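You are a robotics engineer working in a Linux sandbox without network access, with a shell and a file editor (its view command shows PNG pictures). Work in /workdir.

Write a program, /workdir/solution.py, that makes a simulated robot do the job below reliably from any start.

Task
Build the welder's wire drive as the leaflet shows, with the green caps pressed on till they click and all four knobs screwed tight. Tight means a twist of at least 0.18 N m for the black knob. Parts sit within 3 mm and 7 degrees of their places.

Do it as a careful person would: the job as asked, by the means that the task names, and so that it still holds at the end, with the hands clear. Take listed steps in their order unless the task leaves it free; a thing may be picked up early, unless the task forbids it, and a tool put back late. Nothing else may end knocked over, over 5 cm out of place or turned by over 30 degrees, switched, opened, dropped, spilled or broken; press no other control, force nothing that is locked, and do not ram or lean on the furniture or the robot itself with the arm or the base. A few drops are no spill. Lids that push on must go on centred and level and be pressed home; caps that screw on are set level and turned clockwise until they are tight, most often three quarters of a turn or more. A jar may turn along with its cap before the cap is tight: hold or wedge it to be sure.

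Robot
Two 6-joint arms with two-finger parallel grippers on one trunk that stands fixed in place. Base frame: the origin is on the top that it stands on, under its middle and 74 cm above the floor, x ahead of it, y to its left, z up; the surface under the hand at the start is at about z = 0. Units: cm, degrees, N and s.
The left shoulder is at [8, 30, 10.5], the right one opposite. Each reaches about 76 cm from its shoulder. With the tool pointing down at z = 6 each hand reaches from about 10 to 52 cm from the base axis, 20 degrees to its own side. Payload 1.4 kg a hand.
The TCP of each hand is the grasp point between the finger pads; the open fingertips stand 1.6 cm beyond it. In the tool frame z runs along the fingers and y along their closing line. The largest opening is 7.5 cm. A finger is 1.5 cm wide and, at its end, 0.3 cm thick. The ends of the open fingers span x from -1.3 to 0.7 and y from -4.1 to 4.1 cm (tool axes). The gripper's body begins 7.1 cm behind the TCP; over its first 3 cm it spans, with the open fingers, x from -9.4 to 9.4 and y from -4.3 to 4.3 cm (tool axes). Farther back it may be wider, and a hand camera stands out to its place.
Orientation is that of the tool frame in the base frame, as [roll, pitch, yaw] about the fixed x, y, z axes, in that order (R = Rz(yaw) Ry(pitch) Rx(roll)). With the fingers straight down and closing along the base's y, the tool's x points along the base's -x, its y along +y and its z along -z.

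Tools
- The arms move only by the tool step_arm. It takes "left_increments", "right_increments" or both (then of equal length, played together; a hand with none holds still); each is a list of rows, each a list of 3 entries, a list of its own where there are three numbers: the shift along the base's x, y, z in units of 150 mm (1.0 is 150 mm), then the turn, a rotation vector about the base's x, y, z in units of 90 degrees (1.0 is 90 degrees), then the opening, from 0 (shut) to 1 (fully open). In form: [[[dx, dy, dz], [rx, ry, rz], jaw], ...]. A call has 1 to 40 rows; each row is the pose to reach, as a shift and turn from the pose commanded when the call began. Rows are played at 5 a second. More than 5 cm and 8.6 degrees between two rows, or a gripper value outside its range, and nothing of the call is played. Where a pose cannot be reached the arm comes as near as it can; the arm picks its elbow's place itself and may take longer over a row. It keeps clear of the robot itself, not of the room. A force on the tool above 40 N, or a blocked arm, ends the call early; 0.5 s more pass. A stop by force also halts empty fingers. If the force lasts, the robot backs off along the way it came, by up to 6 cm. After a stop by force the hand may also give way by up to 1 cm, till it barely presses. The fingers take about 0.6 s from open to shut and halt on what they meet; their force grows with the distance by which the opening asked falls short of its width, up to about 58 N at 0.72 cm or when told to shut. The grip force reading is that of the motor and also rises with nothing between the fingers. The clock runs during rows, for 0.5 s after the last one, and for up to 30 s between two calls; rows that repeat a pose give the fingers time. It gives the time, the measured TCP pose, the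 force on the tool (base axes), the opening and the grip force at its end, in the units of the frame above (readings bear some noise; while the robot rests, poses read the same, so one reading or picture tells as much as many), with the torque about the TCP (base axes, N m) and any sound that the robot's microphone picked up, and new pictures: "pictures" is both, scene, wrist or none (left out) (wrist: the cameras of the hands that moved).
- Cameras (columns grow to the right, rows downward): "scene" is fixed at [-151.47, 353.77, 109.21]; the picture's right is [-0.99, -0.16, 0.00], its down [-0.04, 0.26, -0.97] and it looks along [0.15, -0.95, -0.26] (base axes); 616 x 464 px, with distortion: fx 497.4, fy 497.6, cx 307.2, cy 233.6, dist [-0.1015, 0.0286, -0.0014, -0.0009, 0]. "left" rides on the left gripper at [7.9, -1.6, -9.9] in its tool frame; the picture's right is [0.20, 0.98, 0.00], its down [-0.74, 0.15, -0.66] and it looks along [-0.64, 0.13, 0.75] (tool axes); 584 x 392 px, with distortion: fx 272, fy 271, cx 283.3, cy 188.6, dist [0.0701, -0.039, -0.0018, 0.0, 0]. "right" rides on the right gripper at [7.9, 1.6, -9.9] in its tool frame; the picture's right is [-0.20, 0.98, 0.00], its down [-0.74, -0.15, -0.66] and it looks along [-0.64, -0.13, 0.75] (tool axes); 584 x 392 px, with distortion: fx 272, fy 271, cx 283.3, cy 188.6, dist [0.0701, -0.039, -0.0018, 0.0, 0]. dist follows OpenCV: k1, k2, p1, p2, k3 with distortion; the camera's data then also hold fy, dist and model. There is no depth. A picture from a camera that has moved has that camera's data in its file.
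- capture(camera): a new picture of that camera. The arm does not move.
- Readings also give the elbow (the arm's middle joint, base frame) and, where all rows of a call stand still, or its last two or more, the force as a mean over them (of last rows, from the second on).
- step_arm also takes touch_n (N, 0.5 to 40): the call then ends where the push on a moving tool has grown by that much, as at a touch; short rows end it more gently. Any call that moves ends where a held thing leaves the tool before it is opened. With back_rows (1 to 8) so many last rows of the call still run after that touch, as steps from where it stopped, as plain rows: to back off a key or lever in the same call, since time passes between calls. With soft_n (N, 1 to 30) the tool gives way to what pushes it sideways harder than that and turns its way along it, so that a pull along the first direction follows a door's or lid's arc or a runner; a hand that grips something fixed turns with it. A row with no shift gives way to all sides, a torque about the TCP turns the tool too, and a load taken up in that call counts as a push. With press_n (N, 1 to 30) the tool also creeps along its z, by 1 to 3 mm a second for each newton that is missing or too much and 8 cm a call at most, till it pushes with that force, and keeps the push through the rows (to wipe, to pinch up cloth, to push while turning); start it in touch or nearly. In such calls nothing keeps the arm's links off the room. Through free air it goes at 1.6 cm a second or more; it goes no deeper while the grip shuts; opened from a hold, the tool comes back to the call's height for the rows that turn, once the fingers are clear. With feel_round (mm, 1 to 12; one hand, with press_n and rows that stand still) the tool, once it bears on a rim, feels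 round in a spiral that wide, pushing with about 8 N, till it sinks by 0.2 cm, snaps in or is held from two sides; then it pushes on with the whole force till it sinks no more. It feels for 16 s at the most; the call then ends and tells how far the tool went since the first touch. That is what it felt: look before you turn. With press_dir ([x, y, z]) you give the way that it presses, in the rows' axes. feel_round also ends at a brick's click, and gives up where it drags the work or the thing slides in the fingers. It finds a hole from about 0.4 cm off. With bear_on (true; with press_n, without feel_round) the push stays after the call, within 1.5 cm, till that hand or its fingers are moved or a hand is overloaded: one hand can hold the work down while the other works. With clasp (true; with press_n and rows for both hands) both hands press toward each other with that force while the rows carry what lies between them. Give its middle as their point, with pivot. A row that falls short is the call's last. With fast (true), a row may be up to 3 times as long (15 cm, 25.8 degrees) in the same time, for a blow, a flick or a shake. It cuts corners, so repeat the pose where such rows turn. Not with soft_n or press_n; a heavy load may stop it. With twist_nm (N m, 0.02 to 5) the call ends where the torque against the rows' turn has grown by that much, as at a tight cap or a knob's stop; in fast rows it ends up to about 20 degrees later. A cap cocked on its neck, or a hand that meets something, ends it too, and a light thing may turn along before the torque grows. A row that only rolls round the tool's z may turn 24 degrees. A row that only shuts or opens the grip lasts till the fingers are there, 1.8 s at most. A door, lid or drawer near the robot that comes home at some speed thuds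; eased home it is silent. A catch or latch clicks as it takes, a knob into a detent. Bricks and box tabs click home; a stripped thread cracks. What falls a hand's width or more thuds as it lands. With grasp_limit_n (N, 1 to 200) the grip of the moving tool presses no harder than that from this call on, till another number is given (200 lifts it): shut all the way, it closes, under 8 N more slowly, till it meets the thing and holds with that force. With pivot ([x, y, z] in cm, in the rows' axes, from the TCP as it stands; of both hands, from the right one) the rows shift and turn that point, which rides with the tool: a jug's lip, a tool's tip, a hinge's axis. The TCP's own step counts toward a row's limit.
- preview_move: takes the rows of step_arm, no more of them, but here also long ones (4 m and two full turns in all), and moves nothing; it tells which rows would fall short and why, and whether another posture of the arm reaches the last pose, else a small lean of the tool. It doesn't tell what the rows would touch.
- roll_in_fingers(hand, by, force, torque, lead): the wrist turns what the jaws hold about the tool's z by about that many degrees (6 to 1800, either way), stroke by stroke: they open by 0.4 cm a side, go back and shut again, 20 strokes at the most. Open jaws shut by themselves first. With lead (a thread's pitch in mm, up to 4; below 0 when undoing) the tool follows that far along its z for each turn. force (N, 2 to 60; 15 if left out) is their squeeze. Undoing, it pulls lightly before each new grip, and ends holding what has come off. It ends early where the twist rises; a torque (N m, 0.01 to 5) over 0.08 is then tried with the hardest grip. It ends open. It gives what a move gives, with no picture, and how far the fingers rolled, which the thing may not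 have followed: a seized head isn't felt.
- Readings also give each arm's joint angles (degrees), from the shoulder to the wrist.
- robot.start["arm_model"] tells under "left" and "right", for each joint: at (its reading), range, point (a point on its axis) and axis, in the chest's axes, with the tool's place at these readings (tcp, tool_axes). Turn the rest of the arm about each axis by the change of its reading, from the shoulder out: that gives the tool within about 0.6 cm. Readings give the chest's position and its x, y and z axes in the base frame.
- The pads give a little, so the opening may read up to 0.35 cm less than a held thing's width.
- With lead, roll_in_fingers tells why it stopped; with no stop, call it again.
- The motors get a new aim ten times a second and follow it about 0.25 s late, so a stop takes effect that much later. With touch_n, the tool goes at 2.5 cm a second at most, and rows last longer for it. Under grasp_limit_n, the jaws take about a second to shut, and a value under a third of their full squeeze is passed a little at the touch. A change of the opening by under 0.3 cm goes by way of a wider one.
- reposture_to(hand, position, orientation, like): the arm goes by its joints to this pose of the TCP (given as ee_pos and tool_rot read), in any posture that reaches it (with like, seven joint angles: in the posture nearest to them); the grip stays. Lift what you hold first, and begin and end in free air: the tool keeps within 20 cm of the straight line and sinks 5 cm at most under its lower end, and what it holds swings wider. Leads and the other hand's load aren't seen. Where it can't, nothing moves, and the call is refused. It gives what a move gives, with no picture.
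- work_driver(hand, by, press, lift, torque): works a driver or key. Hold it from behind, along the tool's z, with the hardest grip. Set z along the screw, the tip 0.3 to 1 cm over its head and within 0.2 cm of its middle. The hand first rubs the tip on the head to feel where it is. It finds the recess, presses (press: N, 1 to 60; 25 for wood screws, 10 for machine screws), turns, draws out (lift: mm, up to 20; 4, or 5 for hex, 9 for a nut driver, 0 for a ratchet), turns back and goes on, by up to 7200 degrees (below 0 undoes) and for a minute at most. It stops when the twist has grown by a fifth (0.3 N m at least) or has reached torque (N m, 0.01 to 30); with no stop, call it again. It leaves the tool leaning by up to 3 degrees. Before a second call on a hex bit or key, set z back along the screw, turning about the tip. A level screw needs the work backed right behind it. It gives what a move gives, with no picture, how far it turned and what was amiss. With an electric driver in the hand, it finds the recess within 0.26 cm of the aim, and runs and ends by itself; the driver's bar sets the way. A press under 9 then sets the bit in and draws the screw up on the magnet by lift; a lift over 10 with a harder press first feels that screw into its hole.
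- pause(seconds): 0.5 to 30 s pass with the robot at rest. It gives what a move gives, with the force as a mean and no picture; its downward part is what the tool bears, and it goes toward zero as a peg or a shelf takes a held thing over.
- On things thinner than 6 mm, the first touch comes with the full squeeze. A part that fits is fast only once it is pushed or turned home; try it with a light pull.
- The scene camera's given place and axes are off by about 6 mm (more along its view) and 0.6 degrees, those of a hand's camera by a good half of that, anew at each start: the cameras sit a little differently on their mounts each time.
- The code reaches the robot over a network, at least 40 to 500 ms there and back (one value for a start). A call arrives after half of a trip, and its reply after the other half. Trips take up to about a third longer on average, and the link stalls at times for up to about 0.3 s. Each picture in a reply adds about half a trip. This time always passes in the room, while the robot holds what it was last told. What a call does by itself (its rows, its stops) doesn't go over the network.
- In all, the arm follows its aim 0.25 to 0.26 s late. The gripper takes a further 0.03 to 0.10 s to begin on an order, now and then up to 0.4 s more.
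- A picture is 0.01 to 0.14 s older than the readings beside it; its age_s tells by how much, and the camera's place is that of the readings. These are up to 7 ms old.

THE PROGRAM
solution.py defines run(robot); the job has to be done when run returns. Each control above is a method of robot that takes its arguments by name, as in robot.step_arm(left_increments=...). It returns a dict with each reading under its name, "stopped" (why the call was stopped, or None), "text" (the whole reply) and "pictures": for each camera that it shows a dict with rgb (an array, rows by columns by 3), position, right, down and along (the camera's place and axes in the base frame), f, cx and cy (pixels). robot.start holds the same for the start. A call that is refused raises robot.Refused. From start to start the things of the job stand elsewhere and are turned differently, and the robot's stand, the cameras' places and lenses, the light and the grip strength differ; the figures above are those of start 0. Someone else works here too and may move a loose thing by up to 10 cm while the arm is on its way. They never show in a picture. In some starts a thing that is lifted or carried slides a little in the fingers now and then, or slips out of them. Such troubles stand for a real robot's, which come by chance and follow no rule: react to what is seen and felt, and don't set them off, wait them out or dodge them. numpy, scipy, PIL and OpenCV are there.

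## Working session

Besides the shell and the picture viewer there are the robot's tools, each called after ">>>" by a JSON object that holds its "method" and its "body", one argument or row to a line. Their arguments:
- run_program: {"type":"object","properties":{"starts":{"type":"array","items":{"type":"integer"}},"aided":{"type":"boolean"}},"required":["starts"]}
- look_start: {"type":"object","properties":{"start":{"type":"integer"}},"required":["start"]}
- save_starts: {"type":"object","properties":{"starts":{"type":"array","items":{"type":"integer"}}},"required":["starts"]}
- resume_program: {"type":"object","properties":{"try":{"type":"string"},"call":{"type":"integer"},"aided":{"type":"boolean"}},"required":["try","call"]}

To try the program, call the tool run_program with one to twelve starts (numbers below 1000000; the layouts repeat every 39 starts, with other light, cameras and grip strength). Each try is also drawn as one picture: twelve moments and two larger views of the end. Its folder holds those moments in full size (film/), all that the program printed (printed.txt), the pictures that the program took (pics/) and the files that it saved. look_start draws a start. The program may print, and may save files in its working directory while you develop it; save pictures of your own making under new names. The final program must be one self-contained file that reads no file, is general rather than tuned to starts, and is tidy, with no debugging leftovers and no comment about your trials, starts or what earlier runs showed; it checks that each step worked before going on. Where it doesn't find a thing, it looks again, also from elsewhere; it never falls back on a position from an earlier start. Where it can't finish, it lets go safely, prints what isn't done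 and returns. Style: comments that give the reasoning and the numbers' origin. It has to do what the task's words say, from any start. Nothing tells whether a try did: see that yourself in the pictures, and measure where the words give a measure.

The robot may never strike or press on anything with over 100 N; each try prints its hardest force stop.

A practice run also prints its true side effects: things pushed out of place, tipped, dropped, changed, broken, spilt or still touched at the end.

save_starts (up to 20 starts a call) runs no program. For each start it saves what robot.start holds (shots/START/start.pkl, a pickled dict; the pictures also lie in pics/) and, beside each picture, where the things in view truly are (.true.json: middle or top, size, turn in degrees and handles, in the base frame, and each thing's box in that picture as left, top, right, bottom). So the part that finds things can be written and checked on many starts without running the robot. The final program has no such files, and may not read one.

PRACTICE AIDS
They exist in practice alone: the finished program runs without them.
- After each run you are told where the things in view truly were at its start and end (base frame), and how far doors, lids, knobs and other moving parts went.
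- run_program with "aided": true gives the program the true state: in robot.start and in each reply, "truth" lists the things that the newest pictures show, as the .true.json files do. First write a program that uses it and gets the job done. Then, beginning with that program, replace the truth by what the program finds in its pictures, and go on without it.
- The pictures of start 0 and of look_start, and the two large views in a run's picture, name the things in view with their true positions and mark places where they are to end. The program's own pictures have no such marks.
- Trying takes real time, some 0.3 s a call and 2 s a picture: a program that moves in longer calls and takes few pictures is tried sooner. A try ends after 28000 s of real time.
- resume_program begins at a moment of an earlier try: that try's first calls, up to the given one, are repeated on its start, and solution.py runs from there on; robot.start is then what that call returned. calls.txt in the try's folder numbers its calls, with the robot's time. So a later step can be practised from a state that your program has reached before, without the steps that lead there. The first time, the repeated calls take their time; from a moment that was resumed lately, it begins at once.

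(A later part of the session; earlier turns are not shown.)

```bash
cd /workdir && cat src/l_fitter.py src/k_seats.py
```

```text
# ----------------------------------------------------------------------------
# Handling the parts.
# ----------------------------------------------------------------------------
GRIP = 40  # N; at this the pads slip on a knob at about 0.4 N m, which spares its thread
KNOB_OPENING = 3.7


class Fitter(Scout):
    def route(self, part, seat):
        return Route(self.bench, self.arms, part, seat)

    @contextlib.contextmanager
    def attempt(self, tool):
        """If the work inside goes wrong, later plans shy away from this tool pose."""
        try:
            yield
        except Trouble:
            self.bench.mishaps.append(tool)
            raise

    def approach(self, part, seat, route):
        """Bring a hand over a part and look, until the part lies as the plan took it to. Gives the route and the grasp."""
        bench, kind = self.bench, part.kind
        for _ in range(4):
            if route.cost == np.inf:
                raise Trouble(f"there is no way to take the {part.kind}")
            arm, before, planned = route.arm, part.T, part.T @ route.hold
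            with self.attempt(planned):
                self.travel(arm, arm.calibration.inverse(backed(planned, HOVER)), route.opening)
                view = arm.look()
                if not part.on_body:
                    bench.notice(arm, view, anew=part)
                if part.T is before:  # glare or neighbours spoil its colour, so its edges have to do
                    match = bench.measure(arm, view, part)
                    if match.support > (0.3 if part.on_body else 0.5) and part in bench.loose:
                        part.T = match.T
                    else:
                        bench.lose(part)
                if part.T is before or part.kind != kind:
                    raise Trouble(f"the {kind} is not where it was")
            grasp = min(part.T @ likenesses(part.kind) @ route.hold, key=lambda tool: gap(tool, planned)[1])
            log('approach', part.kind, part.middle, part.rest, arm.name, f'cost {route.cost:.1f} lean {angle(grasp[:3, 2], -Z):.0f} score {part.score:.1f}', np.array(gap(grasp, planned)), route.stop is not None, true_error(self, part))
            if np.less(gap(grasp, planned), (0.9, 10)).all():
                return route, grasp
            route = self.route(part, seat)
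        raise Trouble(f"the {part.kind} looks different each time")

    def pick(self, part, route, grasp):
        arm = route.arm
        reached = arm.reach(backed(grasp, 1.8), 0.25) and arm.reach(grasp, 0.13) and gap(arm.tool, grasp)[0] < 0.35
        log('  at grasp', apply(inv(grasp), arm.tool[:3, 3]))
        if reached:
            arm.grip(0, grasp_limit_n=GRIP)
        if not reached or not -0.7 < arm.width - route.width < 0.3 or part.on_body and self.stays_down(arm):
            arm.grip(route.opening)
            arm.slide(backed(grasp, HOVER))
            raise Trouble(f"the fingers missed the {part.kind}")
        arm.held, arm.hold = part, inv(part.T) @ grasp @ pose(None, apply(inv(grasp), arm.tool[:3, 3]) * [1, 0, 1])
        self.bench.loose.remove(part)
        arm.slide(shifted(grasp, max(PLATE_HEIGHT + POST_TOP + 0.6 - part.T[2, 3], 1.5) * Z) if part.on_body
                  else shifted(backed(grasp, HOVER - 1.5), 1.5 * Z))
        self.measure_hold(arm, arm.look(), 0.2)

    def measure_hold(self, arm, view, doubt=0.08):
        """Fit the part in the fingers: as it was, and as if it had slid along the pads and turned between them."""
        part, T = arm.held, inv(arm.hold)
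        view = view.seen_from(arm.mount)
        spin = spread_of(0, 1, T[:3, :3] @ part.shape.middle)[:, 3:] @ T[:3, 2] * (7 if part.kind in ROUND else 10 * doubt)
        kept, slid = (view.fit(part.shape, T, np.c_[spread, spin], [arm.fingers(view)])
                      for spread in (spread_of((doubt, 0.04, doubt), 3 * doubt), spread_of((0.5, 0.04, 0.5), (1.5, 15, 1.5))))
        match = slid if slid.support > kept.support + 0.08 else kept  # more freedom alone gains less than that
        log('  hold', f'w {arm.width:.2f} sup {kept.support:.2f} {slid.support:.2f}', apply(match.T, part.shape.middle) - apply(T, part.shape.middle), rotvec(match.T @ inv(T)))
        SPY.note('hold', dict(n=SPY.n, kind=part.kind, T0=T, T=match.T, mount=arm.mount, w=arm.width, h=arm.name, sup=match.support))
        if match.support < 0.2 or arm.width < 0.5:
            raise Trouble(f"the {part.kind} is not in the fingers as it should be")
        arm.hold, part.T = inv(match.T), arm.tool @ match.T

    def let_go(self, arm, away, extra=0.8):
        part, tool = arm.held, arm.tool
        part.T, arm.held = tool @ inv(arm.hold), None
        self.bench.loose.append(part)
        arm.slide(shifted(tool, -0.1 * Z))  # or the hand would spring to its command as it opens
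        arm.grip(arm.width + extra)
        for _ in range(3):
            if arm.slide(shifted(tool, away), 0.8) and gap(arm.tool, shifted(tool, away))[0] < 0.8:
                break
        arm.follow([arm.raised(arm.aim, 2)])

    def set_down(self, arm, drop):
        """Set the held part down on the table, with the tool at about this pose."""
        with self.attempt(drop):
            self.travel(arm, arm.calibration.inverse(shifted(drop, 3 * Z)))
            with contextlib.suppress(Trouble):
                self.measure_hold(arm, arm.look())
            corners = apply(drop @ inv(arm.hold), arm.held.shape.corners)
            drop = shifted(drop, (self.bench.floor.height(corners.mean(0)) - corners[:, 2].min()) * Z)
            arm.reach(shifted(drop, Z), 0.3)
            arm.slide(shifted(drop, -0.3 * Z), 0.4)
            log('  set down', (arm.tool @ inv(arm.hold))[:3, 3], arm.tool[:3, 3] - drop[:3, 3], arm.reading('wrist_force'))
            if gap(arm.tool, drop)[0] > 1:
                arm.slide(shifted(drop, 4 * Z))
                raise Trouble(f"the {arm.held.kind} does not get down to the table")
        self.let_go(arm, -3 * drop[:3, 2], 1.5)

    def put_away(self, arm):
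        """Get a part that cannot be put in as it is held back onto the table; at worst askew, with the fingers straight down."""
        part, options = arm.held, []
        for T, rest in zip(*places(self.bench, [arm], part)):
            for hold, drawback in (arm.hold, HOP * bool(rest)), (pose(DOWN, 3.5 * Z), 5 * HOP):
                cost, drop, _ = stance(self.bench, arm, part, T, hold, arm.width, 3)
                options.append((cost + drawback, drop))
        for cost, drop in sorted(options, key=lambda option: option[0])[:8]:
            if arm.held and arm.width > 0.5 and cost < np.inf:
                with contextlib.suppress(Trouble):
                    self.set_down(arm, drop)

    def watch_body(self, arm, view):
        """Find the body in a picture. It stands loose, so a misfit beyond the arm's errors means that it has been moved."""
        bench = self.bench
        borne = [part for part in bench.built + bench.loose if part.on_body]

        def fit(T, spread):
            blockers = [(part.shape, T @ inv(bench.body) @ part.T, 0.1) for part in borne]
            return view.fit(BODY, T, spread, blockers + arm.blockers(view))

        match = fit(bench.body, spread_of(0.2, 0.5, bench.body[:3, 3] - view.eye))
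        if match.support < 0.36:  # a right fit finds half of the edges, a wrong one a sixth
            wide = spread_of((1.3, 1.3, 0.1), (0.3, 0.3, 7))
            guesses = [fit(shifted(bench.body, offset), wide) for offset in box(range(-9, 10, 3), range(-9, 10, 3), [0])]
            match = fit(max(guesses + [match], key=lambda guess: (guess.support - 0.2) * guess.length).T, wide / 3)
        log('  body', f'sup {match.support:.2f}', match.T[:3, 3] - bench.body[:3, 3], rotvec(match.T @ inv(bench.body)))
        if match.support < 0.3:
            raise Trouble("the body does not show as it should")
        if gap(match.T, bench.body)[0] > 0.8 or abs(rotvec(match.T @ inv(bench.body))[2]) > 1.2:
            log('BODY MOVED')
            move = pose(rot(Z, heading(match.T[:3, 0])), [*match.T[:2, 3], PLATE_HEIGHT]) @ inv(bench.body)
            bench.body = move @ bench.body
            for part in borne:
                part.T = move @ part.T
        self.learn(arm, view, match)

    def sight(self, arm, seat):
        """Take a picture over the body. Gives the view and the seat's pose as this arm has to aim for it."""
        bench, view = self.bench, arm.look()
        if arm.held:
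            self.measure_hold(arm, view)
        self.watch_body(arm, view)
        if arm.held:
            arm.held.T = view.camera @ inv(arm.hold @ arm.mount)
            log('  part', apply(inv(seat.pose(bench.body)), arm.held.T[:3, 3]), f'tilt {angle(arm.held.T[:3, 2], Z):.1f}', true_error(self, arm.held))
        if seat.on:
            carrier = seat.on.part
            spread = spread_of((0.02, 0.02, 0.01), (0.1, 0.1, 1.5), carrier.middle - carrier.T[:3, 3])
            found = view.fit(carrier.shape, carrier.T, spread, bench.blockers(arm, view, carrier))
            log('  carrier', f'sup {found.support:.2f} len {found.length:.0f}', apply(inv(seat.on.pose(bench.body)) @ found.T, 5.5 * X) - 5.5 * X)
            carrier.T = found.T
        SPY.note('sight', dict(n=SPY.n, camera=view.camera, mount=arm.mount, w=arm.width, h=arm.name, body=bench.body, seat=(seat.kind, seat.pose(bench.body)), held=arm.held and arm.held.T, built=[(p.kind, p.T) for p in bench.built]))
        return view, arm.tool @ arm.mount @ inv(view.camera) @ seat.pose(bench.body)

    def lower(self, arm, tool, seat):
        """Lower the held part until the tool has this pose. Where it bears on a rim before that, rub it in."""
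        def height():
            return arm.tool[2, 3] - tool[2, 3]

        arm.reach(shifted(tool, (seat.entry + 0.4) * Z), 0.07)
        log('  above', arm.tool[:3, 3] - tool[:3, 3])
        # Once on its pin, a pressure roller is drawn back, or it might come to sit on the steel roller's rim.
        wanted, rubs, aside = height(), 0, 0.35 * self.bench.body[:3, 0] * (seat.kind == "roller")
        while wanted > 0:
            if aside.any() and height() < seat.entry - 0.4:
                arm.shift(aside)
                aside = 0 * aside
            step = 1.2 if wanted > 1.0 else wanted + 0.4
            arm.shift(-step * Z)
            wanted -= step
            log('  down', f'{wanted:.2f}', arm.tool[:3, 3] - tool[:3, 3], arm.reading('wrist_force'))
            if height() > max(wanted + 0.55, 0.28):
                rubs += 1
                if rubs > 3 or not arm.rub():
                    return False
                log('  felt', arm.tool[:3, 3] - tool[:3, 3], arm.reading('wrist_force'), rotvec(arm.tool @ inv(tool)))
                wanted = max(height(), 0.01)
                arm.slide(pose(tool[:3, :3], arm.tool[:3, 3]))
        return True

    def stays_down(self, arm):
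        """Whether the held part stands a pull of about 4 N, as a knob does once its thread has caught. 7 N would tip the body."""
        start = arm.tool
        arm.slide(shifted(start, 0.9 * Z), 0.3, rest=2)
        risen = arm.tool[2, 3] - start[2, 3]
        log('  pull', f'{risen:.2f}', arm.reading('wrist_force'))
        arm.slide(shifted(start, -0.3 * Z), 0.4)
        return risen < 0.4

    def fit_in(self, arm, seat):
        """Take the held part to its seat, put it in, and look whether it sits right."""
        bench, part, lift = self.bench, arm.held, seat.entry + LIFT
        cost, tool, _ = stance(bench, arm, part, shifted(seat.pose(bench.body), 0.3 * Z), arm.hold, arm.width, lift - 0.4, fussy=True)
        if cost == np.inf:
            bench.mishaps.append(seat.pose(bench.body) @ arm.hold)
            raise Trouble(f"the {part.kind} cannot be put in as it is held")
        log('fit_in', f'cost {cost:.1f} lean {angle(tool[:3, 2], -Z):.0f}', arm.calibration.inverse(tool).round())
        with self.attempt(tool):
            self.travel(arm, arm.calibration.inverse(shifted(tool, (lift - 0.3) * Z)))
            for _ in range(3):
                tool = nearest(part.kind, self.sight(arm, seat)[1], arm.tool @ inv(arm.hold)) @ arm.hold
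                self.lower(arm, tool, seat)
                view, _ = self.sight(arm, seat)
                if view.across(part.T[:3, 3], seat.pose(bench.body)[:3, 3]) < 0.25 and gap(part.T, seat.pose(bench.body))[0] < 0.5:
                    break
                if seat.kind == "knob" and self.stays_down(arm):
                    break
                arm.reach(shifted(tool, lift * Z), 0.3)
            else:
                raise Trouble(f"the {part.kind} does not go in")
            self.let_go(arm, min(lift, 2.5) * Z)
            self.check(arm, part, seat)
        bench.loose.remove(part)
        bench.built.append(part)
        seat.part, seat.done = part, seat.kind not in ("cap", "knob")

    def check(self, arm, part, seat):
        """Look whether a part sits in its seat."""
        view, _ = self.sight(arm, seat)
        goal = part.T = nearest(part.kind, seat.pose(self.bench.body), part.T)
        match = self.bench.measure(arm, view, part, shift=0.15, turn=5)
        off = view.across(apply(match.T, part.shape.middle), part.middle)
        turn = gap(match.T, nearest(part.kind, goal, match.T))[1]
        log('  RESULT', part.kind, f'sup {match.support:.2f} off {off:.2f} turn {turn:.1f}', true_error(self, part))
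        if match.support < 0.2 or off > 0.25 or turn > 7:
            part.T = match.T
            raise Trouble(f"the {part.kind} does not sit right")

    def press_home(self, seat):
        """Push on a cap with shut fingers until it clicks. The arm gives way by a cm for each 6 N, so this ends near 25 N."""
        cap, clicks, options = seat.part, self.link.clicks, []
        for arm, pitch in itertools.product(self.arms, range(-21, 22, 7)):
            # Of leaning fingers, the lower corner goes on the cap's middle.
            hold = pose(rot(Y, pitch) @ DOWN, cap.shape.corners.max(0) * Z) @ pose(None, (np.clip(pitch / 30, -0.45, 0.45), 0, -TIP))
            options.append((*stance(self.bench, arm, cap, cap.T, hold, 0, 1.5, fussy=True)[:2], arm))
        cost, tool, arm = min(options, key=lambda option: option[0])
        if cost == np.inf:
            raise Trouble("no hand can press the cap")
        with self.attempt(tool):
            self.travel(arm, arm.calibration.inverse(shifted(tool, 1.5 * Z)), 0.1)
        tool = shifted(tool, self.sight(arm, seat)[1][:3, 3] - cap.T[:3, 3])
        arm.reach(shifted(tool, 0.5 * Z))
        for _ in range(5):
            if self.link.clicks > clicks or not arm.shift(-Z):
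                break
            log('  press', arm.tool[:3, 3] - tool[:3, 3], arm.reading('wrist_force'))
        arm.shift(-0.5 * Z)
        arm.slide(shifted(tool, 1.5 * Z))
        arm.follow([arm.raised(arm.aim, 2)], 3)
        self.check(arm, cap, seat)

    def tighten(self, seat):
        """Screw a knob down, stroke by stroke, until it stands a twist of about 0.3 N m."""
        def twist():
            """The hand's roll trails its command by 0.7 degrees for friction, and by 1 more for each 0.13 N m."""
            return 0.13 * (rotvec(arm.model.forward(arm.joints) @ inv(arm.model.forward(arm.aim)))[2] - 0.7)

        def try_twist():
            """The greatest twist in a few small steps, none of which can add more than 0.2 N m."""
            greatest = 0
            for n in range(1, 7):
                if greatest < 0.29:
                    arm.slide(turned(tools[0], rot(Z, -3.5 * n), tools[0][:3, 3]))
                    log('    twist', f'{twist():.2f}', arm.reading('torque')[2], arm.reading('finger_force'))
                    greatest = max(greatest, twist())
            return greatest

        arm, tools = stroke(self.bench, self.arms, seat.part, KNOB_OPENING)
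        log('tighten', arm.name, 8 * len(tools), f'lean {angle(tools[0][:3, 2], -Z):.0f}')
        self.travel(arm, arm.raised(arm.calibration.inverse(tools[0]), 2.8), KNOB_OPENING)
        self.sight(arm, seat)
        # A command 0.5 cm too low pushes with 3 N, so that the thread bites.
        back, forth = arm.calibration.inverse(tools), arm.calibration.inverse(shifted(tools, -0.5 * Z))
        arm.follow([back[0]])
        arm.reach(tools[0])
        stiff = 0  # how many grips in a row have met resistance
        for _ in range(6 + 8 * 45 // len(tools)):  # the thread has six turns, and a turn has 45 rows
            arm.grip(0, grasp_limit_n=1.5 * GRIP if stiff or seat.turns > 7 else GRIP)
            if abs(arm.width - 2.6) > 0.4:
                break
            if stiff:
                greatest = try_twist()
                seat.done = greatest > (0.29 if stiff < 3 else 0.22)  # a weak grip may slip before the higher mark
                stiff = (stiff + 1) * (greatest > 0.15)
            else:
                stiff = not arm.play(forth, twist_nm=0.27) or twist() > 0.09
            end = np.argmin(abs(back[:, 5] - arm.joints[5]))
            seat.turns += end / 45
            log('   stroke', f'{seat.turns:.2f} lag {twist():.2f}', arm.tool[:3, 3] - tools[end][:3, 3], arm.reading('wrist_force'), arm.reading('torque')[2])
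            arm.slide(arm.tool)
            arm.grip(KNOB_OPENING)
            if seat.done and seat.turns > 3:
                break
            if seat.done:  # stuck this early it is cocked, so it is turned back for a new start
                log('COCKED')
                arm.play(back[end:])
                arm.grip(0)
                seat.done, seat.turns, stiff, end = False, 0, 0, -1
            arm.play(back[end::-1])
        arm.grip(KNOB_OPENING)
        arm.follow([arm.raised(arm.aim, 4)])
        if not seat.done:
            raise Trouble("the knob does not get tight")
        seat.part.T = shifted(seat.part.T, (THREAD_END - THREAD_START) * Z)


# ----------------------------------------------------------------------------
# The leaflet: each part's seat on the body, in the order of its steps.
# ----------------------------------------------------------------------------
class Seat:
    """Where a part belongs: its pose on the body, or on the part of the seat `on`.

    `entry` is how far above that pose the part first meets its post or frame.
    """

    def __init__(self, kind, at, entry, turn=0.0, on=None):
        self.kind, self.T, self.entry, self.on = kind, pose(rot(Z, turn), at), entry, on
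        self.part, self.done, self.fastenings, self.turns = None, False, 0, 0.0

    def pose(self, body):
        return (self.on.part.T if self.on else body) @ self.T


def leaflet():
    sides = [(side, np.array([1, side, 1])) for side in (1, -1)]
    # The stops leave an arm 2 degrees of play each way. Set back a little, it leaves room for its roller.
    arms = [Seat("arm", PIVOT_POST * flip, POST_TOP, (ARM_HEADING + 1) * side) for side, flip in sides]
    pin, pin_top = 5.5 * X, SHAPES["arm"].corners[:, 2].max()
    return [Seat("pinion", PINION_POST, PINION_POST_TOP),
            *(Seat("gear", DRIVE_POST * flip, POST_TOP) for _, flip in sides),
            *arms,
            *(Seat("tensioner", TENSIONER_FRAME * flip, 0.46) for _, flip in sides),
            *(Seat("yellow", OUTER_FRAME * flip, 0.72, -90 * side) for side, flip in sides),
            Seat("orange", MIDDLE_FRAME, 0.72, 90),
            *(Seat("steel", DRIVE_POST * flip + 1.2 * Z, POST_TOP - 1.2) for _, flip in sides),
            *(Seat("roller", pin + 1.2 * Z, pin_top - 1.2, on=arm) for arm in arms),
            *(Seat("cap", pin + 2.5 * Z, pin_top - 2.5, on=arm) for arm in arms),
            *(Seat("knob", post * flip + THREAD_START * Z, POST_TOP - THREAD_START) for post in (DRIVE_POST, PIVOT_POST) for _, flip in sides)]
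```

```bash
cd /workdir && cat src/m_run.py src/j_job.py src/x_full.py src/x_dev.py; cat mkfinal.py head.txt
```

```text
# ----------------------------------------------------------------------------
# The job.
# ----------------------------------------------------------------------------
SETBACKS = (Trouble, ValueError, IndexError, cv2.error)  # an odd picture can leave a fit with nothing to work on


class Job(Fitter):
    def __init__(self, robot):
        super().__init__(robot)
        self.seats, self.searches, self.setback = leaflet(), 0, None

    def fetchable(self, kind):
        """The loose parts of a kind, searched for if none is known. One that lies on the body has to come off first."""
        for n in range(40):
            parts = [part for part in self.bench.loose if part.kind == kind]
            if parts:
                return [part for part in parts if part.on_body] or parts
            log('search', kind)
            self.searches += 1
            if n % 8 == 5:
                plate = apply(self.bench.body, box(range(-6, 7, 3), range(-9, 10, 3), [1]))
                self.look_at(plate, np.ones(len(plate)), (20, 30))
            else:
                self.search(kind, (18, 30) if n % 2 else (24, 40))
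        raise Trouble(f"no {kind} can be found")

    def first_move(self, route, part, seat):
        """The same route, part and seat; or those of a neighbour, if it is worth clearing that out of the way first."""
        loose, options = self.bench.loose, [(route.cost, route, part, seat)]
        for other in [other for other in loose if other is not part and norm(other.middle - part.middle) < 15]:
            loose.remove(other)
            cost = self.route(part, seat).cost + HOP
            loose.append(other)
            if cost < route.cost:
                clearing = self.route(other, None)
                options.append((cost + clearing.cost + HOP * other.failures, clearing, other, None))
        return min(options, key=lambda option: option[0])[1:]

    def advance(self, parts, seats):
        """Bring one of these parts to one of these seats, or a stop nearer to it, or clear the way to it."""
        options = [(self.route(part, seat), part, seat) for part in parts for seat in seats]
        route, part, seat = min(options, key=lambda option: option[0].cost + HOP * option[1].failures)
        if route.cost > 6 * HOP:
            route, part, seat = self.first_move(route, part, seat)
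        try:
            if route.cost == np.inf:
                around = part.middle + np.vstack([circle(radius, 0) for radius in (0, 4, 8)])
                self.look_at(around, np.ones(len(around)), (18, 34))
            route, grasp = self.approach(part, seat, route)
            with self.attempt(grasp):
                self.pick(part, route, grasp)
        except Trouble:
            part.failures += 1
            if part.failures % 3 == 0:  # it may never have been there; if it is, a search finds it again
                self.bench.lose(part)
            raise
        if route.stop is not None:
            self.set_down(route.arm, route.drop)
        elif seat:
            self.fit_in(route.arm, seat)
        else:
            self.put_away(route.arm)

    def empty_hands(self):
        """Put down what a hand still holds. If it has slipped out, the search for it begins below the hand."""
        for arm in self.arms:
            if arm.held:
                arm.grip(0)
            if arm.held and arm.width > 0.5:
                self.put_away(arm)
            if arm.held and arm.width > 0.5:
                raise Trouble(f"the {arm.held.kind} cannot be put down")
            if arm.held:
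                arm.held.T = arm.tool @ inv(arm.hold)
                log('LOST', arm.held.kind, arm.held.middle)
                self.bench.lose(arm.held)
                arm.held = None

    def open_seats(self):
        """The open seats of the leaflet's first unfinished step. A pop does not tell which cap came off, so it opens all."""
        caps = [seat for seat in self.seats if seat.kind == "cap" and seat.part]
        for seat in caps:
            seat.done = self.link.clicks >= len(caps)
        seats = [seat for seat in self.seats if not seat.done]
        return [seat for seat in seats if seat.kind == seats[0].kind]

    def work_on(self, seats):
        """Fasten a part that sits in one of these seats, or else bring one nearer."""
        self.empty_hands()
        kind, filled = seats[0].kind, [seat for seat in seats if seat.part]
        if filled:
            seat = min(filled, key=lambda seat: (seat.fastenings, -self.bench.built.index(seat.part)))
            seat.fastenings += 1
            (self.press_home if kind == "cap" else self.tighten)(seat)
        else:
            self.advance(self.fetchable(kind), seats)

    def build(self):
        if self.bench.body is None:
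            self.get_bearings()
        log('SURVEY', [a.name for a in self.arms], self.missing(), len(self.bench.loose), SPY.npic)
        tries = {kind: 10 + 10 * count for kind, count in KIT.items()}
        while seats := self.open_seats():
            save_state(self)
            kind = seats[0].kind
            tries[kind] -= 1
            if tries[kind] < 0 or self.searches > 150:
                raise Trouble(f"the {kind} gives too much trouble")
            try:
                self.work_on(seats)
            except SETBACKS as trouble:
                log('TROUBLE', trouble if isinstance(trouble, Trouble) else traceback.format_exc())
                self.setback = trouble

    def withdraw(self):
        with contextlib.suppress(*SETBACKS):
            self.empty_hands()
        for arm in self.bench.arms * 2:
            with contextlib.suppress(*SETBACKS):
                if abs(arm.joints - PARK).max() > 5:
                    self.travel(arm, PARK)


def run(robot):
    job = Job(robot)
    try:
        job.build()
    except SETBACKS as trouble:
        print(f"Giving up, since {trouble}. The last setback: {job.setback}.")
    job.withdraw()
    undone = [seat.kind for seat in job.seats if not seat.done]
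    print(f"Not built in or not fastened: {', '.join(undone)}." if undone else "The wire drive is built.")


# ----------------------------------------------------------------------------
# The robot at the bench: getting its bearings and searching.
# ----------------------------------------------------------------------------
class Scout:
    def __init__(self, robot):
        self.link = Link(robot)
        self.bench = Bench([Arm(self.link, name) for name in ("right", "left")])
        self.arms = []  # those that are calibrated
        self.chance = np.random.default_rng(0)

    def travel(self, arm, posture, opening=None):
        """Go to a posture through free air, with the other arm out of the way."""
        for other in self.bench.arms:
            if other is not arm and abs(other.aim - PARK).max() > 5:
                other.follow(plan_way(self.bench, other, PARK, other.width))
        room = 2.5 if arm in self.arms else 4.0
        if not arm.follow(plan_way(self.bench, arm, posture, max(arm.width, opening or 0), room), opening):
            raise Trouble(f"the {arm.name} arm was stopped on its way: {self.link.reply['stopped']}")

    def locate_body(self):
        """Swing each hand over the table in front of the robot until the body shows."""
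        arms = self.bench.arms
        for arm in arms:
            arm.follow([arm.aim - 20 * np.eye(6)[1], PARK], 3.5)
            arm.find_mount(arm.picture())
        for lean, swings in (15, (0, 30, 55)), (30, (42, 15, -15)), (15, (70, 42, 15, -15)):
            for arm in arms:
                for inward in swings:
                    turn = rot(Z, inward * arm.mirror)
                    T = pose(turn @ rot(Y, -lean) @ DOWN, arm.base + turn @ (20, 0, 17 + lean / 5))
                    self.travel(arm, arm.model.inverse(T), 7.5)
                    view = arm.look()
                    match = find_body(view, arm.fingers(view))
                    if match.support > 0.42:
                        middle = view.at_height(view.project(match.T[:3, 3]), PLATE_HEIGHT)
                        self.bench.body = pose(rot(Z, heading(match.T[:3, 0])), middle)
                        self.learn(arm, view, match)
                        return arm
        raise Trouble("the drive's body is nowhere to be seen")

    def learn(self, arm, view, match):
        """The body stands still, so where it seems to be tells where the camera truly is."""
        body = self.bench.body
        view.camera = body @ inv(match.T) @ view.camera
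        arm.calibration.learn(arm.joints, view.camera @ inv(arm.mount), apply(body, BODY.middle), match.information)

    def calibrate(self, arm):
        """Look at the body in postures as unlike as can be. An arm that cannot get near enough stays unused."""
        bench, sightings = self.bench, arm.calibration.sightings
        points = apply(bench.body, BODY.points[BODY.points[:, 2] > -0.2][::12]) + 0.3 * Z
        arm.opening, tried = 7.5, [PARK, arm.aim]
        for _ in range(10):
            bench.digest()
            options = viewpoints(bench, arm, points, np.ones(len(points)), (20, 42), self.chance, 3 if len(sightings) > 2 else 5)
            if len(sightings) >= 6:
                break
            if not options:
                continue
            tried.append(max(options, key=lambda option: option[1].mean() ** 0.5 * np.mean(option[1] > 0) ** 2 * min(
                norm((option[0] - q) * [1, 1, 1, 1, 1, 0.3]) for q in tried))[0])
            try:
                self.travel(arm, tried[-1])
            except Trouble:
                continue
            view = arm.look()
            fingers = arm.fingers(view)
            match = view.fit(BODY, bench.body, spread_of(0.5, 2, bench.body[:3, 3] - view.eye), [fingers])
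            if match.support < 0.42 or not sightings:
                match = find_body(view, fingers)
            if match.support > 0.38 and np.less(gap(match.T, bench.body), (15, 20)).all():
                self.learn(arm, view, match)
                if len(sightings) > 3:
                    bench.notice(arm, view)
        if len(sightings) > 3:
            self.arms.append(arm)

    def look_at(self, points, weights, distances):
        """Take the picture that shows most of these points."""
        options = []
        for arm in self.arms:
            arm.opening = 0.5  # nearly shut fingers hide the least
            for posture, quality in viewpoints(self.bench, arm, points, weights, distances, self.chance):
                options.append((quality @ weights / (1 + abs(posture - arm.aim).max() / 400), arm, posture))
        for _, arm, posture in sorted(options, key=lambda option: -option[0])[:3]:
            try:
                self.travel(arm, posture, 0.5)
            except Trouble:
                continue
            self.bench.notice(arm, arm.look())
            return

    def search(self, kind=None, distances=(26, 42)):
        """Take a picture of where an unknown part, or one of that kind, most likely is."""
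        bench, floor = self.bench, self.bench.floor
        reach = np.min([np.linalg.norm(CELLS - arm.base, axis=2) for arm in self.arms], 0)
        beside = np.linalg.norm(CELLS - bench.body[:3, 3], axis=2)
        # A part that has so far shown badly is likely a small covered patch, in the plate's shade, or taken for a look-alike.
        odd = floor.unknown & (patches(floor.unknown)[1] * CELL ** 2 < 40)
        odd |= opened(cells_round(apply(bench.body, SURROUND)) & ~floor.bare & (floor.board < 0), 2) & bool(kind)
        for part in bench.loose:
            if kind in FAMILY[part.kind][1] and (part.distance > 22 or part.kind == kind):
                odd |= cells_round(part.middle + circle(1.5, 0))
        open_ground = floor.unknown * np.exp(-np.maximum(floor.blocked, 0) / 12) + (floor.hunch + 0.02) * (floor.blocked < 2)
        interest = (np.where(odd, 6 / (1 + floor.looked / 2) ** 3, open_ground / (1 + floor.looked) ** 3)
                    * (reach < 72) * (CELLS[..., 0] > 0) / (1 + (beside / 50) ** 12))
        interest = (interest * ~cells_round(apply(bench.body, HOUSING.solids[0])))[::3, ::3]
        wanted = interest > 0.01 * interest.max()
        self.look_at(CELLS[::3, ::3][wanted] + Z, interest[wanted], distances)

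    def missing(self):
        have = [part.kind for part in self.bench.loose + self.bench.built]
        return [kind for kind, count in KIT.items() if have.count(kind) < count]

    def get_bearings(self):
        first = self.locate_body()
        for arm in sorted(self.bench.arms, key=lambda arm: arm is not first):
            if norm(arm.base - self.bench.body[:3, 3]) < 62 or arm is first:  # from farther off it could not see the body well
                self.calibrate(arm)
        if not self.arms:
            raise Trouble("no hand sees the drive's body well enough")
        for _ in range(18):
            if not self.missing():
                break
            self.search()
LIMIT,TROUBLES=2900,14
def run(robot):
    s=make(robot,Job)
    try: s.build(); print('ALL DONE')
    except Exception as e: log(traceback.format_exc()); print('EXC',e)
    save_map(s.bench); log('END',sum(x.done for x in s.seats)); s.withdraw()


import pickle, time, os, traceback
NAME={'white drive gear':'gear','brass pinion':'pinion','grooved steel roller':'steel','black pressure roller':'roller','green axle cap':'cap','black knob':'knob','blue pressure arm':'arm','red tensioner':'tensioner','yellow wire guide':'yellow','orange middle guide':'orange'}
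np.set_printoptions(precision=2,suppress=True,linewidth=200)
cv2.setNumThreads(1)
class Spy:
    """records calls, pictures and truth"""
    def __init__(s,robot):
        s.r=robot; s.start=robot.start; s.Refused=robot.Refused; s.f=open('rec.pkl','wb'); s.txt=open('log.txt','w',buffering=1); s.n=0; s.last=robot.start; s.truth=robot.start.get('truth'); s.npic=0
        pickle.dump(('start',{},robot.start),s.f)
    def __getattr__(s,name):
        def call(**kw):
            o=getattr(s.r,name)(**kw); s.n+=1; s.truth=o.get('truth') or s.truth
            for t in o.get('truth') or []:
                if t['name']=='wire drive body': s.by=t['centre'][1]
            if name!='capture': s.last=o
            else: s.npic+=1
            c=dict(o); c['pictures']={h:{**p,'rgb':cv2.imencode('.png',p['rgb'],[cv2.IMWRITE_PNG_COMPRESSION,1])[1]} for h,p in (o.get('pictures') or {}).items()}
            pickle.dump((name,kw,c),s.f); s.f.flush()
            extra=[l for l in o['text'].split('\n') if not l.startswith(('left_','right_','head pan','time','chest','left joints','right joints','stops so far','stopped in row'))]
            if name!='capture' and (extra or o['stopped']): log('   >>',o['stopped'],'|',' | '.join(extra))
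            return o
        return call
    def pace(s):
        s.t0=s.__dict__.get('t0',time.time())
        if s.last['time']-s.r.start['time']>LIMIT or open('log.txt').read().count('TROUBLE')>TROUBLES: raise RuntimeError('dev limit')
    def note(s,tag,data): pickle.dump(('note',tag,data),s.f)
def log(*a): print(f"{SPY.n} {SPY.last['time']:.0f}s c{time.process_time():.0f}",*a,file=SPY.txt)
def spy(robot):
    global SPY
    SPY=Spy(robot); old=Bench.notice
    def notice(self,arm,view,*a,**k):
        r=old(self,arm,view,*a,**k)
        SPY.note('notice',dict(n=SPY.n,h=arm.name,camera=view.camera,mount=arm.mount,w=arm.width,body=self.body,stands=[x.calibration.stand for x in self.arms],loose=[(p.kind,p.T,p.distance,p.score) for p in self.loose],built=[(p.kind,p.T) for p in self.built]))
        return r
    Bench.notice=notice
    return SPY
def save_map(bench,name='map.png'):
    f=bench.floor; im=np.zeros((*f.bare.shape,3),'uint8'); im[f.bare]=(70,110,70); im[f.board>0]=(80,140,180); im[f.blocked>0]=(90,90,90); im[f.tall>0]=(60,60,140); im[f.beyond>0]=(30,30,60); im[f.leaflet>0]=(160,60,160)
    for sh,T in bench.things(): im[cells_round(apply(T,sh.corners))]=(255,255,255)
    cv2.imwrite(name,im[70:][::-1,::-1])
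def true_error(s,part):
    """true minus believed middle in body frame"""
    tr=SPY.truth or []
    c=[t for t in tr if NAME.get(t['name'])==part.kind]
    if not c or 'by' not in SPY.__dict__: return ''
    m=apply(pose(None,(31.75,SPY.by,6.2))@inv(s.bench.body),part.middle); t=min(c,key=lambda t:norm(t['centre']-m))
    return f"TRUE {t['centre']-m} tilt {t['tilt']} yaw {t['yaw']}" if norm(t['centre']-m)<4 else ''
def save_state(s):
    b=s.bench; parts=b.loose+b.built; SPY.pace()
    if any(a.held for a in b.arms): return
    d=dict(body=b.body,floor=b.floor.__dict__,parts=[p.__dict__ for p in parts],nloose=len(b.loose),seats=[(parts.index(x.part) if x.part else None,x.done,x.T) for x in s.seats],used=[a.name for a in s.arms],by=SPY.__dict__.get('by'),mishaps=b.mishaps,n=SPY.n,clicks=s.link.clicks,
           arms=[dict(mount=a.mount,state=a.calibration.state,sightings=a.calibration.sightings,aim=a.aim,opening=a.opening) for a in b.arms],start={k:v for k,v in SPY.first.items()})
    d['start']['pictures']={h:d['start']['pictures'][h] for h in ('left','right')}
    import gzip; pickle.dump(d,gzip.open(f"state_{SPY.last['time']:.1f}.pkl",'wb',1)); log('STATE',SPY.last['time'])
def restore(s,d):
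    b=s.bench; b.body=d['body']; b.floor.__dict__.update(d['floor']); parts=[Part('gear',None) for p in d['parts']]; b.mishaps=d['mishaps']; s.link.clicks=d.get('clicks',0)
    for p,x in zip(parts,d['parts']): p.__dict__.update(x)
    b.loose,b.built=parts[:d['nloose']],parts[d['nloose']:]
    for x,(n,done,T) in zip(s.seats,d['seats']): x.part,x.done,x.T=None if n is None else parts[n],done,T
    for a,x in zip(b.arms,d['arms']): a.mount,a.aim,a.opening=x['mount'],x['aim'],x['opening']; a.calibration.sightings=x['sightings']; a.calibration.adopt(x['state'])
    s.arms=[a for n in d['used'] for a in b.arms if a.name==n]
def make(robot,cls):
    """a new job, or one restored from the saved state that fits the resumed moment"""
    import glob,gzip
    r=spy(robot); SPY.first=robot.start
    if robot.start['time']<1: return cls(r)
    now=robot.start; F=glob.glob(f"../*_{os.getcwd().split('_')[-1]}/state_*.pkl"); d=pickle.load(gzip.open(min(F,key=lambda f:(round(abs(float(f.split('_')[-1][:-4])+.05-now['time']),1),-os.path.getmtime(f))))); r.start=SPY.first=d['start']; s=cls(r); s.link.reply=now; SPY.note('first',d['start'])
    if d['by'] is not None: SPY.by=d['by']
    restore(s,d); return s
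import glob,re
s=''.join(open(f).read() for f in sorted(glob.glob('/workdir/src/[a-w]_*.py')))
s=s.replace('''        if self.bench.body is None:
            self.get_bearings()''','        self.get_bearings()')
s=''.join(l for l in s.splitlines(True) if not re.match(r'\s*(log\(|SPY\.|save_state\()',l))
open('/workdir/final.py','w').write(open('/workdir/head.txt').read()+s); compile(s,'f','exec'); print(len(s.splitlines()),'lines')
"""Build the welder's wire drive.

The hand cameras find the drive's body, and its known shape calibrates each arm. They then map the table and find
the parts. In the leaflet's order each part is picked up, passed on or set upright by way of the table where need
be, measured in the fingers, lowered into its seat and checked in a picture. Caps are pressed until they click and
knobs are turned until they stand the twist. After any setback the robot looks again and plans anew.
"""
```

```bash
cd /workdir && cat src/e_arm.py; python t55.py
```

```text
# ----------------------------------------------------------------------------
# An arm. Poses are given as they truly are; the calibration turns them into motor readings.
# ----------------------------------------------------------------------------
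ELBOW, HAND = 6, 14  # where these begin in an arm's list of balls


class Trouble(Exception):
    """A step did not work; the caller looks again and tries anew."""


class Calibration:
    """How the true arm differs from its readings, learnt from pictures of the drive's body."""

    # One sigma of: six joint offsets, four sags in degrees per N m, the hand's shift and turn, and the stand's.
    # The stand is loose sideways because the first sight of the body, errors and all, fixes the map's frame.
    SPREAD = np.r_[[2.5] * 6, 0.1, 0.1, 0.6, 0.6, [0.15] * 3, [0.4] * 3, 2.5, 2.5, 0.25, 0.7, 0.7, 4]

    def __init__(self, model):
        self.model = model
        self.sightings = []
        self.adopt(np.zeros(len(self.SPREAD)))

    def adopt(self, state):
        self.state, errors = state, state * self.SPREAD
        self.offsets, self.sag = errors[:6], np.pad(errors[6:10], 1)
        self.hand = moved(np.eye(4), errors[10:16], np.zeros(3))
        self.stand = moved(np.eye(4), errors[16:], self.model.base)

    def load(self, q):
        """Roughly the torque of the arm's weight on each joint in N m: four masses of 0.7 to 1.4 kg."""
        model, frames = self.model, self.model.frames(q)
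        masses = ((1, 1.4, model.points[1:3].mean(0)), (2, 1.0, model.points[2:4].mean(0)),
                  (3, 0.85, model.points[4]), (5, 0.7, apply(model.tool, (-4, 0, -10))))
        torques = []
        for joint, frame in enumerate(frames):
            pivot = apply(frame, model.points[joint])
            lever = sum(mass * (apply(frames[link], at) - pivot) for link, mass, at in masses if link >= joint)
            torques.append(0.0981 * np.sum(np.cross(Z, lever) * (frame[..., :3, :3] @ model.axes[joint]), -1))
        return np.stack(torques, -1)

    def forward(self, q):
        return self.stand @ self.model.forward(q + self.offsets + self.sag * self.load(q)) @ self.hand

    def inverse(self, T, rough=False):
        q = self.model.inverse(inv(self.stand) @ T @ inv(self.hand)) - self.offsets
        return q if rough else q - self.sag * self.load(q)

    def learn(self, q, T, about, information):
        """Add that the tool was truly at T, as judged from a thing at `about`, and fit all sightings anew."""
        play = spread_of(0.06, 0.15, about - T[:3, 3])  # the joints' play, which no model can take up
        doubt = inv(information + 1e-6 * np.eye(6)) + play @ play.T
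        self.sightings.append((q, T, about, inv(np.linalg.cholesky(doubt))))
        joints, poses, points, weights = map(np.array, zip(*self.sightings))

        def misfit(state):
            self.adopt(state)
            errors = self.forward(joints) @ inv(poses)
            misses = np.hstack([apply(errors, points[:, None])[:, 0] - points, rotvec(errors)])
            return np.r_[(weights @ misses[..., None]).ravel(), state]

        self.adopt(least_squares(misfit, self.state, method="lm", ftol=1e-3).x)


class Arm:
    def __init__(self, link, name):
        self.link, self.name = link, name
        self.mirror = 1 if name == "right" else -1
        start = link.reply
        chest = pose(np.array(start["chest axes"]).T, start["chest position"])
        self.model = Kinematics(start["arm_model"][name], chest)
        self.calibration = Calibration(self.model)
        self.aim, self.opening = self.joints, self.width
        self.held = self.hold = None  # a part in the fingers, and the tool's pose in that part's frame
        picture = start["pictures"][name]
        axes = Rotation.from_matrix(np.array([picture[key] for key in ("right", "down", "along")]).T).as_matrix()
        self.mount = inv(self.read_pose) @ pose(axes, picture["position"])
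        self.mounts = []
        self.view = self.find_mount(picture)

    def reading(self, key):
        return self.link.reply[f"{self.name}_{key}"]

    @property
    def read_pose(self):
        return pose(Rotation.from_euler("xyz", self.reading("tool_rot"), degrees=True).as_matrix(), self.reading("ee_pos"))

    @property
    def joints(self):
        return self.model.inverse(self.read_pose)

    @property
    def tool(self):
        return self.calibration.forward(self.joints)

    @property
    def width(self):
        return self.reading("width")

    @property
    def base(self):
        return apply(self.calibration.stand, self.model.base)

    def fingers(self, view, margin=0.08):
        """The gripper as it blocks this view."""
        return gripper(round(self.width, 1), self.mirror), view.camera @ inv(self.mount), margin

    def blockers(self, view):
        return [self.fingers(view)] + ([(self.held.shape, self.held.T, 0.1)] if self.held else [])

    def find_mount(self, picture):
        """Find where the camera truly sits on the hand from the fingers' outline in its picture."""
        view, shape = View(picture, self.mount), gripper(round(self.width, 2), self.mirror)
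        match = view.fit(shape, np.eye(4), spread_of(0.3, 0.2, shape.middle - view.eye))
        self.mounts.append((match.support, inv(match.T) @ self.mount))
        self.mount = max(self.mounts, key=lambda found: found[0])[1]
        return view.seen_from(self.tool @ self.mount)

    def picture(self):
        return self.link.robot.capture(camera=self.name)["pictures"][self.name]

    def look(self):
        self.view = View(self.picture(), self.tool @ self.mount)
        return self.view

    def balls(self, q, width, as_read=False):
        """The centres and radii of balls that make up the arm: one for its foot, five for the upper arm, then the rest."""
        frames = self.model.frames(q if as_read else q + self.calibration.offsets)
        stand, tool = (np.eye(4), self.model.forward(q)) if as_read else (self.calibration.stand, self.calibration.forward(q))
        joints = np.stack([apply(stand @ frames[n], self.model.points[n]) for n in range(5)], -2)
        along, hand = np.r_[0, np.arange(1, 3, 0.2), 3, 3.5, 4], hand_balls(width, self.mirror)
        links = np.maximum(1 - abs(along[:, None] - np.arange(5)), 0) @ joints
        radii = np.interp(along, (0, 1, 1.2, 1.4, 1.6, 2.8, 3), (5.0, 4.6, 4.0, 4.0, 3.3, 3.2, 4.0))
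        return np.concatenate([links, apply(tool, hand[:, :3])], -2), np.r_[radii, hand[:, 3]]

    def bulk(self, q, width):
        """The balls that have to keep off the room. The links bulge to 5.5 cm at their motors."""
        points, radii = self.balls(q, width)
        radii[:HAND] = 5.5
        return points[..., ELBOW:, :], radii[ELBOW:]

    def play(self, postures, opening=None, **options):
        """Play postures as rows, and tell whether all were played. Rows count from the last command, the `aim`."""
        self.opening = self.opening if opening is None else opening
        jaw = float(np.clip(self.opening / 7.5, 0, 1))
        for first in range(0, len(postures), 40):
            batch, start = np.array(postures[first:first + 40]), self.model.forward(self.aim)
            rows = [[((T[:3, 3] - start[:3, 3]) / 15).tolist(), (rotvec(T[:3, :3] @ start[:3, :3].T) / 90).tolist(), jaw]
                    for T in self.model.forward(batch)]
            reply = self.link.call("step_arm", **{f"{self.name}_increments": rows}, **options)
            if reply["stopped"] or "out of reach" in reply["text"]:
                self.aim = self.joints
                return False
            self.aim = batch[-1]
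        return True

    def follow(self, corners, opening=None):
        """Go through these postures on straight lines in joint space, within the limits of a row."""
        postures, start = [], self.aim
        for end in corners:
            poses = self.model.forward(np.linspace(start, end, 9))
            count = int(8 * max(max(np.divide(gap(A, B), (4.0, 7.5))) for A, B in zip(poses, poses[1:]))) + 1
            postures += list(np.linspace(start, end, count + 1)[1:])
            start = end
        whole = self.play(postures + postures[-1:] * max(5 - len(postures), 1), opening)
        # No reading gives the command, but in free air a joint comes to rest within 1.3 degrees of it.
        self.aim = np.clip(self.aim, self.joints - 1.3, self.joints + 1.3)
        return whole

    def slide(self, T, step=1.0, rest=0, **options):
        """Go to T on a straight line, so many cm a row, and stay there for `rest` rows."""
        start = self.calibration.forward(self.aim)
        count = int(max(np.divide(gap(start, T), (step, 6.0)))) + 1
        poses = np.array([blend(start, T, min(n / count, 1)) for n in range(1, count + rest + 1)])
        postures = list(itertools.takewhile(lambda q: self.model.margin(q) > -2, self.calibration.inverse(poses)))
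        return self.play(postures, **options) and len(postures) == len(poses)

    def shift(self, by, step=0.4, **options):
        """Move the command by so much, into whatever may be in the way."""
        return self.slide(shifted(self.calibration.forward(self.aim), by), step, **options)

    def rub(self):
        """Rub with about 3 N on what the tool bears on, along a growing seven-pointed star. Tells whether it sank in."""
        start, middle, swing = self.tool, -0.65 * Z, 0.6
        for n in range(16):
            way, radius = rot(Z, 1080 / 7 * n) @ X, 0.17 + 0.015 * n
            self.slide(shifted(start, middle + swing * way), 0.25)
            went = self.tool[:3, 3] - start[:3, 3]
            log('    rub', f'{swing:.2f} {went @ way:.2f}', went, rotvec(self.tool @ inv(start)), self.reading('wrist_force'))
            if went[2] < -0.25:
                return True
            # Friction shortens the strokes and the soft wrist slants them, so the command learns to make up for both.
            swing = np.clip(swing + 0.5 * (radius - went @ way), 0.4, 1.3)
            middle = np.clip(middle - 0.25 * went * [1, 1, 0], -0.65, 0.65)
        return False

    def reach(self, T, tolerance=0.1):
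        """Go to T, and work off what friction leaves of the way. More than 1.5 cm in all is not friction."""
        whole, added = self.slide(T, rest=1), 0
        for n in range(7):
            short = T[:3, 3] - self.tool[:3, 3]
            added += short
            if not whole or norm(short) < tolerance + 0.04 * max(n - 2, 0) or norm(added) > 1.5:
                break
            whole = self.play([self.aim + self.calibration.inverse(T) - self.joints] * 2)
        return whole

    def raised(self, q, height):
        """The posture with the tool lifted from the shoulder, which no limit of the wrist can hinder."""
        return q - np.degrees(height / norm(self.model.forward(q)[:2, 3] - self.model.base[:2])) * np.eye(6)[1]

    def grip(self, opening, **options):
        return self.play([self.aim], opening, **options)


class Link:
    """The robot, its newest readings, and how many caps it has heard click on and not pop off again."""

    def __init__(self, robot):
        self.robot, self.reply, self.clicks = robot, robot.start, 0

    def call(self, control, **arguments):
        try:
            self.reply = getattr(self.robot, control)(**arguments)
        except self.robot.Refused as refusal:
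            raise Trouble(f"{control} was refused: {refusal}") from refusal
        heard = " ".join(re.findall("heard:.*", self.reply["text"]))
        self.clicks += len(re.findall("snap|click", heard)) - heard.count("pop")
        return self.reply
683 -1.5:0.96 -1.25:0.94 -1.0:0.79 -0.75:0.52 -0.5:0.42 -0.25:0.27 0.0:0.11 0.25:0.10 0.5:0.05 0.75:0.00 1.0:0.00 1.25:0.00
[-0.86 -1.61 -0.08] lean 31 [-0.25  0.45 -0.86] [-0.35  0.78  0.52] [-66.  11. 132.  68.  93.  -0.] -1.1
[-0.72 -1.76  0.22] lean 41 [-0.09  0.64 -0.76] [-0.13  0.75  0.65] [-77.  21. 126.  73.  87.   2.] -1.5
[-0.59 -1.64  0.22] lean 41 [-0.52  0.4  -0.75] [-0.44  0.63  0.64] [-53.  20. 128.  72. 100.   2.] -0.6
[-0.52 -0.98 -0.14] lean 44 [-0.53  0.45 -0.72] [-0.83 -0.14  0.53] [-44.  20. 130.  74.  93. -43.] -1.3
[-0.45 -0.82  0.36] lean 33 [-0.43  0.33 -0.84] [-0.67  0.51  0.54] [-50.   9. 134.  69.  97. -10.] -0.8
[-0.35 -1.83 -0.36] lean 37 [-0.59  0.14 -0.8 ] [-0.41  0.8   0.44] [-45.  12. 134.  67. 108.  17.] -0.4
[-0.24 -1.16  0.78] lean 31 [-0.24  0.46 -0.86] [-0.6   0.62  0.5 ] [-62.   9. 131.  71.  90. -14.] -0.9
[-0.17 -1.52  0.92] lean 26 [-0.07  0.43 -0.9 ] [-0.61  0.7   0.38] [-69.   3. 133.  69.  85. -18.] -0.7
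[-0.05 -1.68  0.35] lean 38 [-0.2   0.59 -0.78] [-0.09  0.79  0.61] [-72.  19. 127.  73.  90.   9.] -1.3
[-0.   -1.69 -0.03] lean 27 [-0.44 -0.11 -0.89] [-0.88 -0.12  0.45] [-24.  -6. 145.  62. 106. -29.] -0.9
[ 0.02 -1.07  0.45] lean 43 [-0.49  0.46 -0.74] [-0.37  0.66  0.66] [-54.  21. 127.  74.  97.   5.] -1.0
[ 0.04 -1.09  0.02] lean 43 [-0.38  0.56 -0.74] [-0.79  0.22  0.58] [-54.  21. 127.  74.  89. -31.] 0.0
-1.0:0.93 -0.75:0.81 -0.5:0.91 -0.25:0.85 0.0:0.79 0.25:0.72 0.5:0.65 0.75:0.77 1.0:0.68 1.25:0.54 1.5:0.47 1.75:0.36

[ 0.38  0.18 -0.07] lean 45 [-66.  16. 131.  75.  75. -58.] -0.1
[0.32 0.36 0.16] lean 35 [-59.  12. 133.  70.  88. -12.] -1.3
[ 0.53 -0.08  0.3 ] lean 12 [-41. -17. 145.  64.  92. -35.] -0.1
[ 0.39  0.39 -0.47] lean 30 [-37.   3. 139.  68.  91. -45.] -0.4
[ 0.61 -0.08  0.09] lean 38 [-38.  11. 134.  69. 107.  25.] -1.1
[0.65 0.16 0.42] lean 30 [-64.   1. 137.  70.  77. -47.] 0.1
[ 0.48 -0.56 -0.37] lean 15 [-31. -16. 147.  62.  97. -38.] -0.5
[ 0.64 -0.33  0.8 ] lean 26 [-34.  -1. 138.  69.  95. -37.] -0.4
[ 0.6  -0.57 -0.25] lean 32 [-54.   9. 134.  69.  85. -39.] 0.3
[ 0.68 -0.47  0.37] lean 0 [-45. -32. 149.  62.  90. -37.] -0.1
2.4 [('119', '7.0', '4.0', '6.5', '3.7', 'capsule'), ('120', '7.0', '4.0', '5.5', '4.64', 'capsule'), ('121', '6.5', '4.0', '5.5', '4.72', 'capsule'), ('121', '6.5', '4.0', '6', '4.28', 'capsule')]
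3.6 [('140', '6.5', '4.0', '6.5', '3.55', 'capsule'), ('142', '6.0', '4.0', '5', '5.05', 'capsule'), ('142', '6.5', '4.0', '6', '4.03', 'capsule'), ('143', '5.5', '4.0', '5', '5.09', 'ball')]
```

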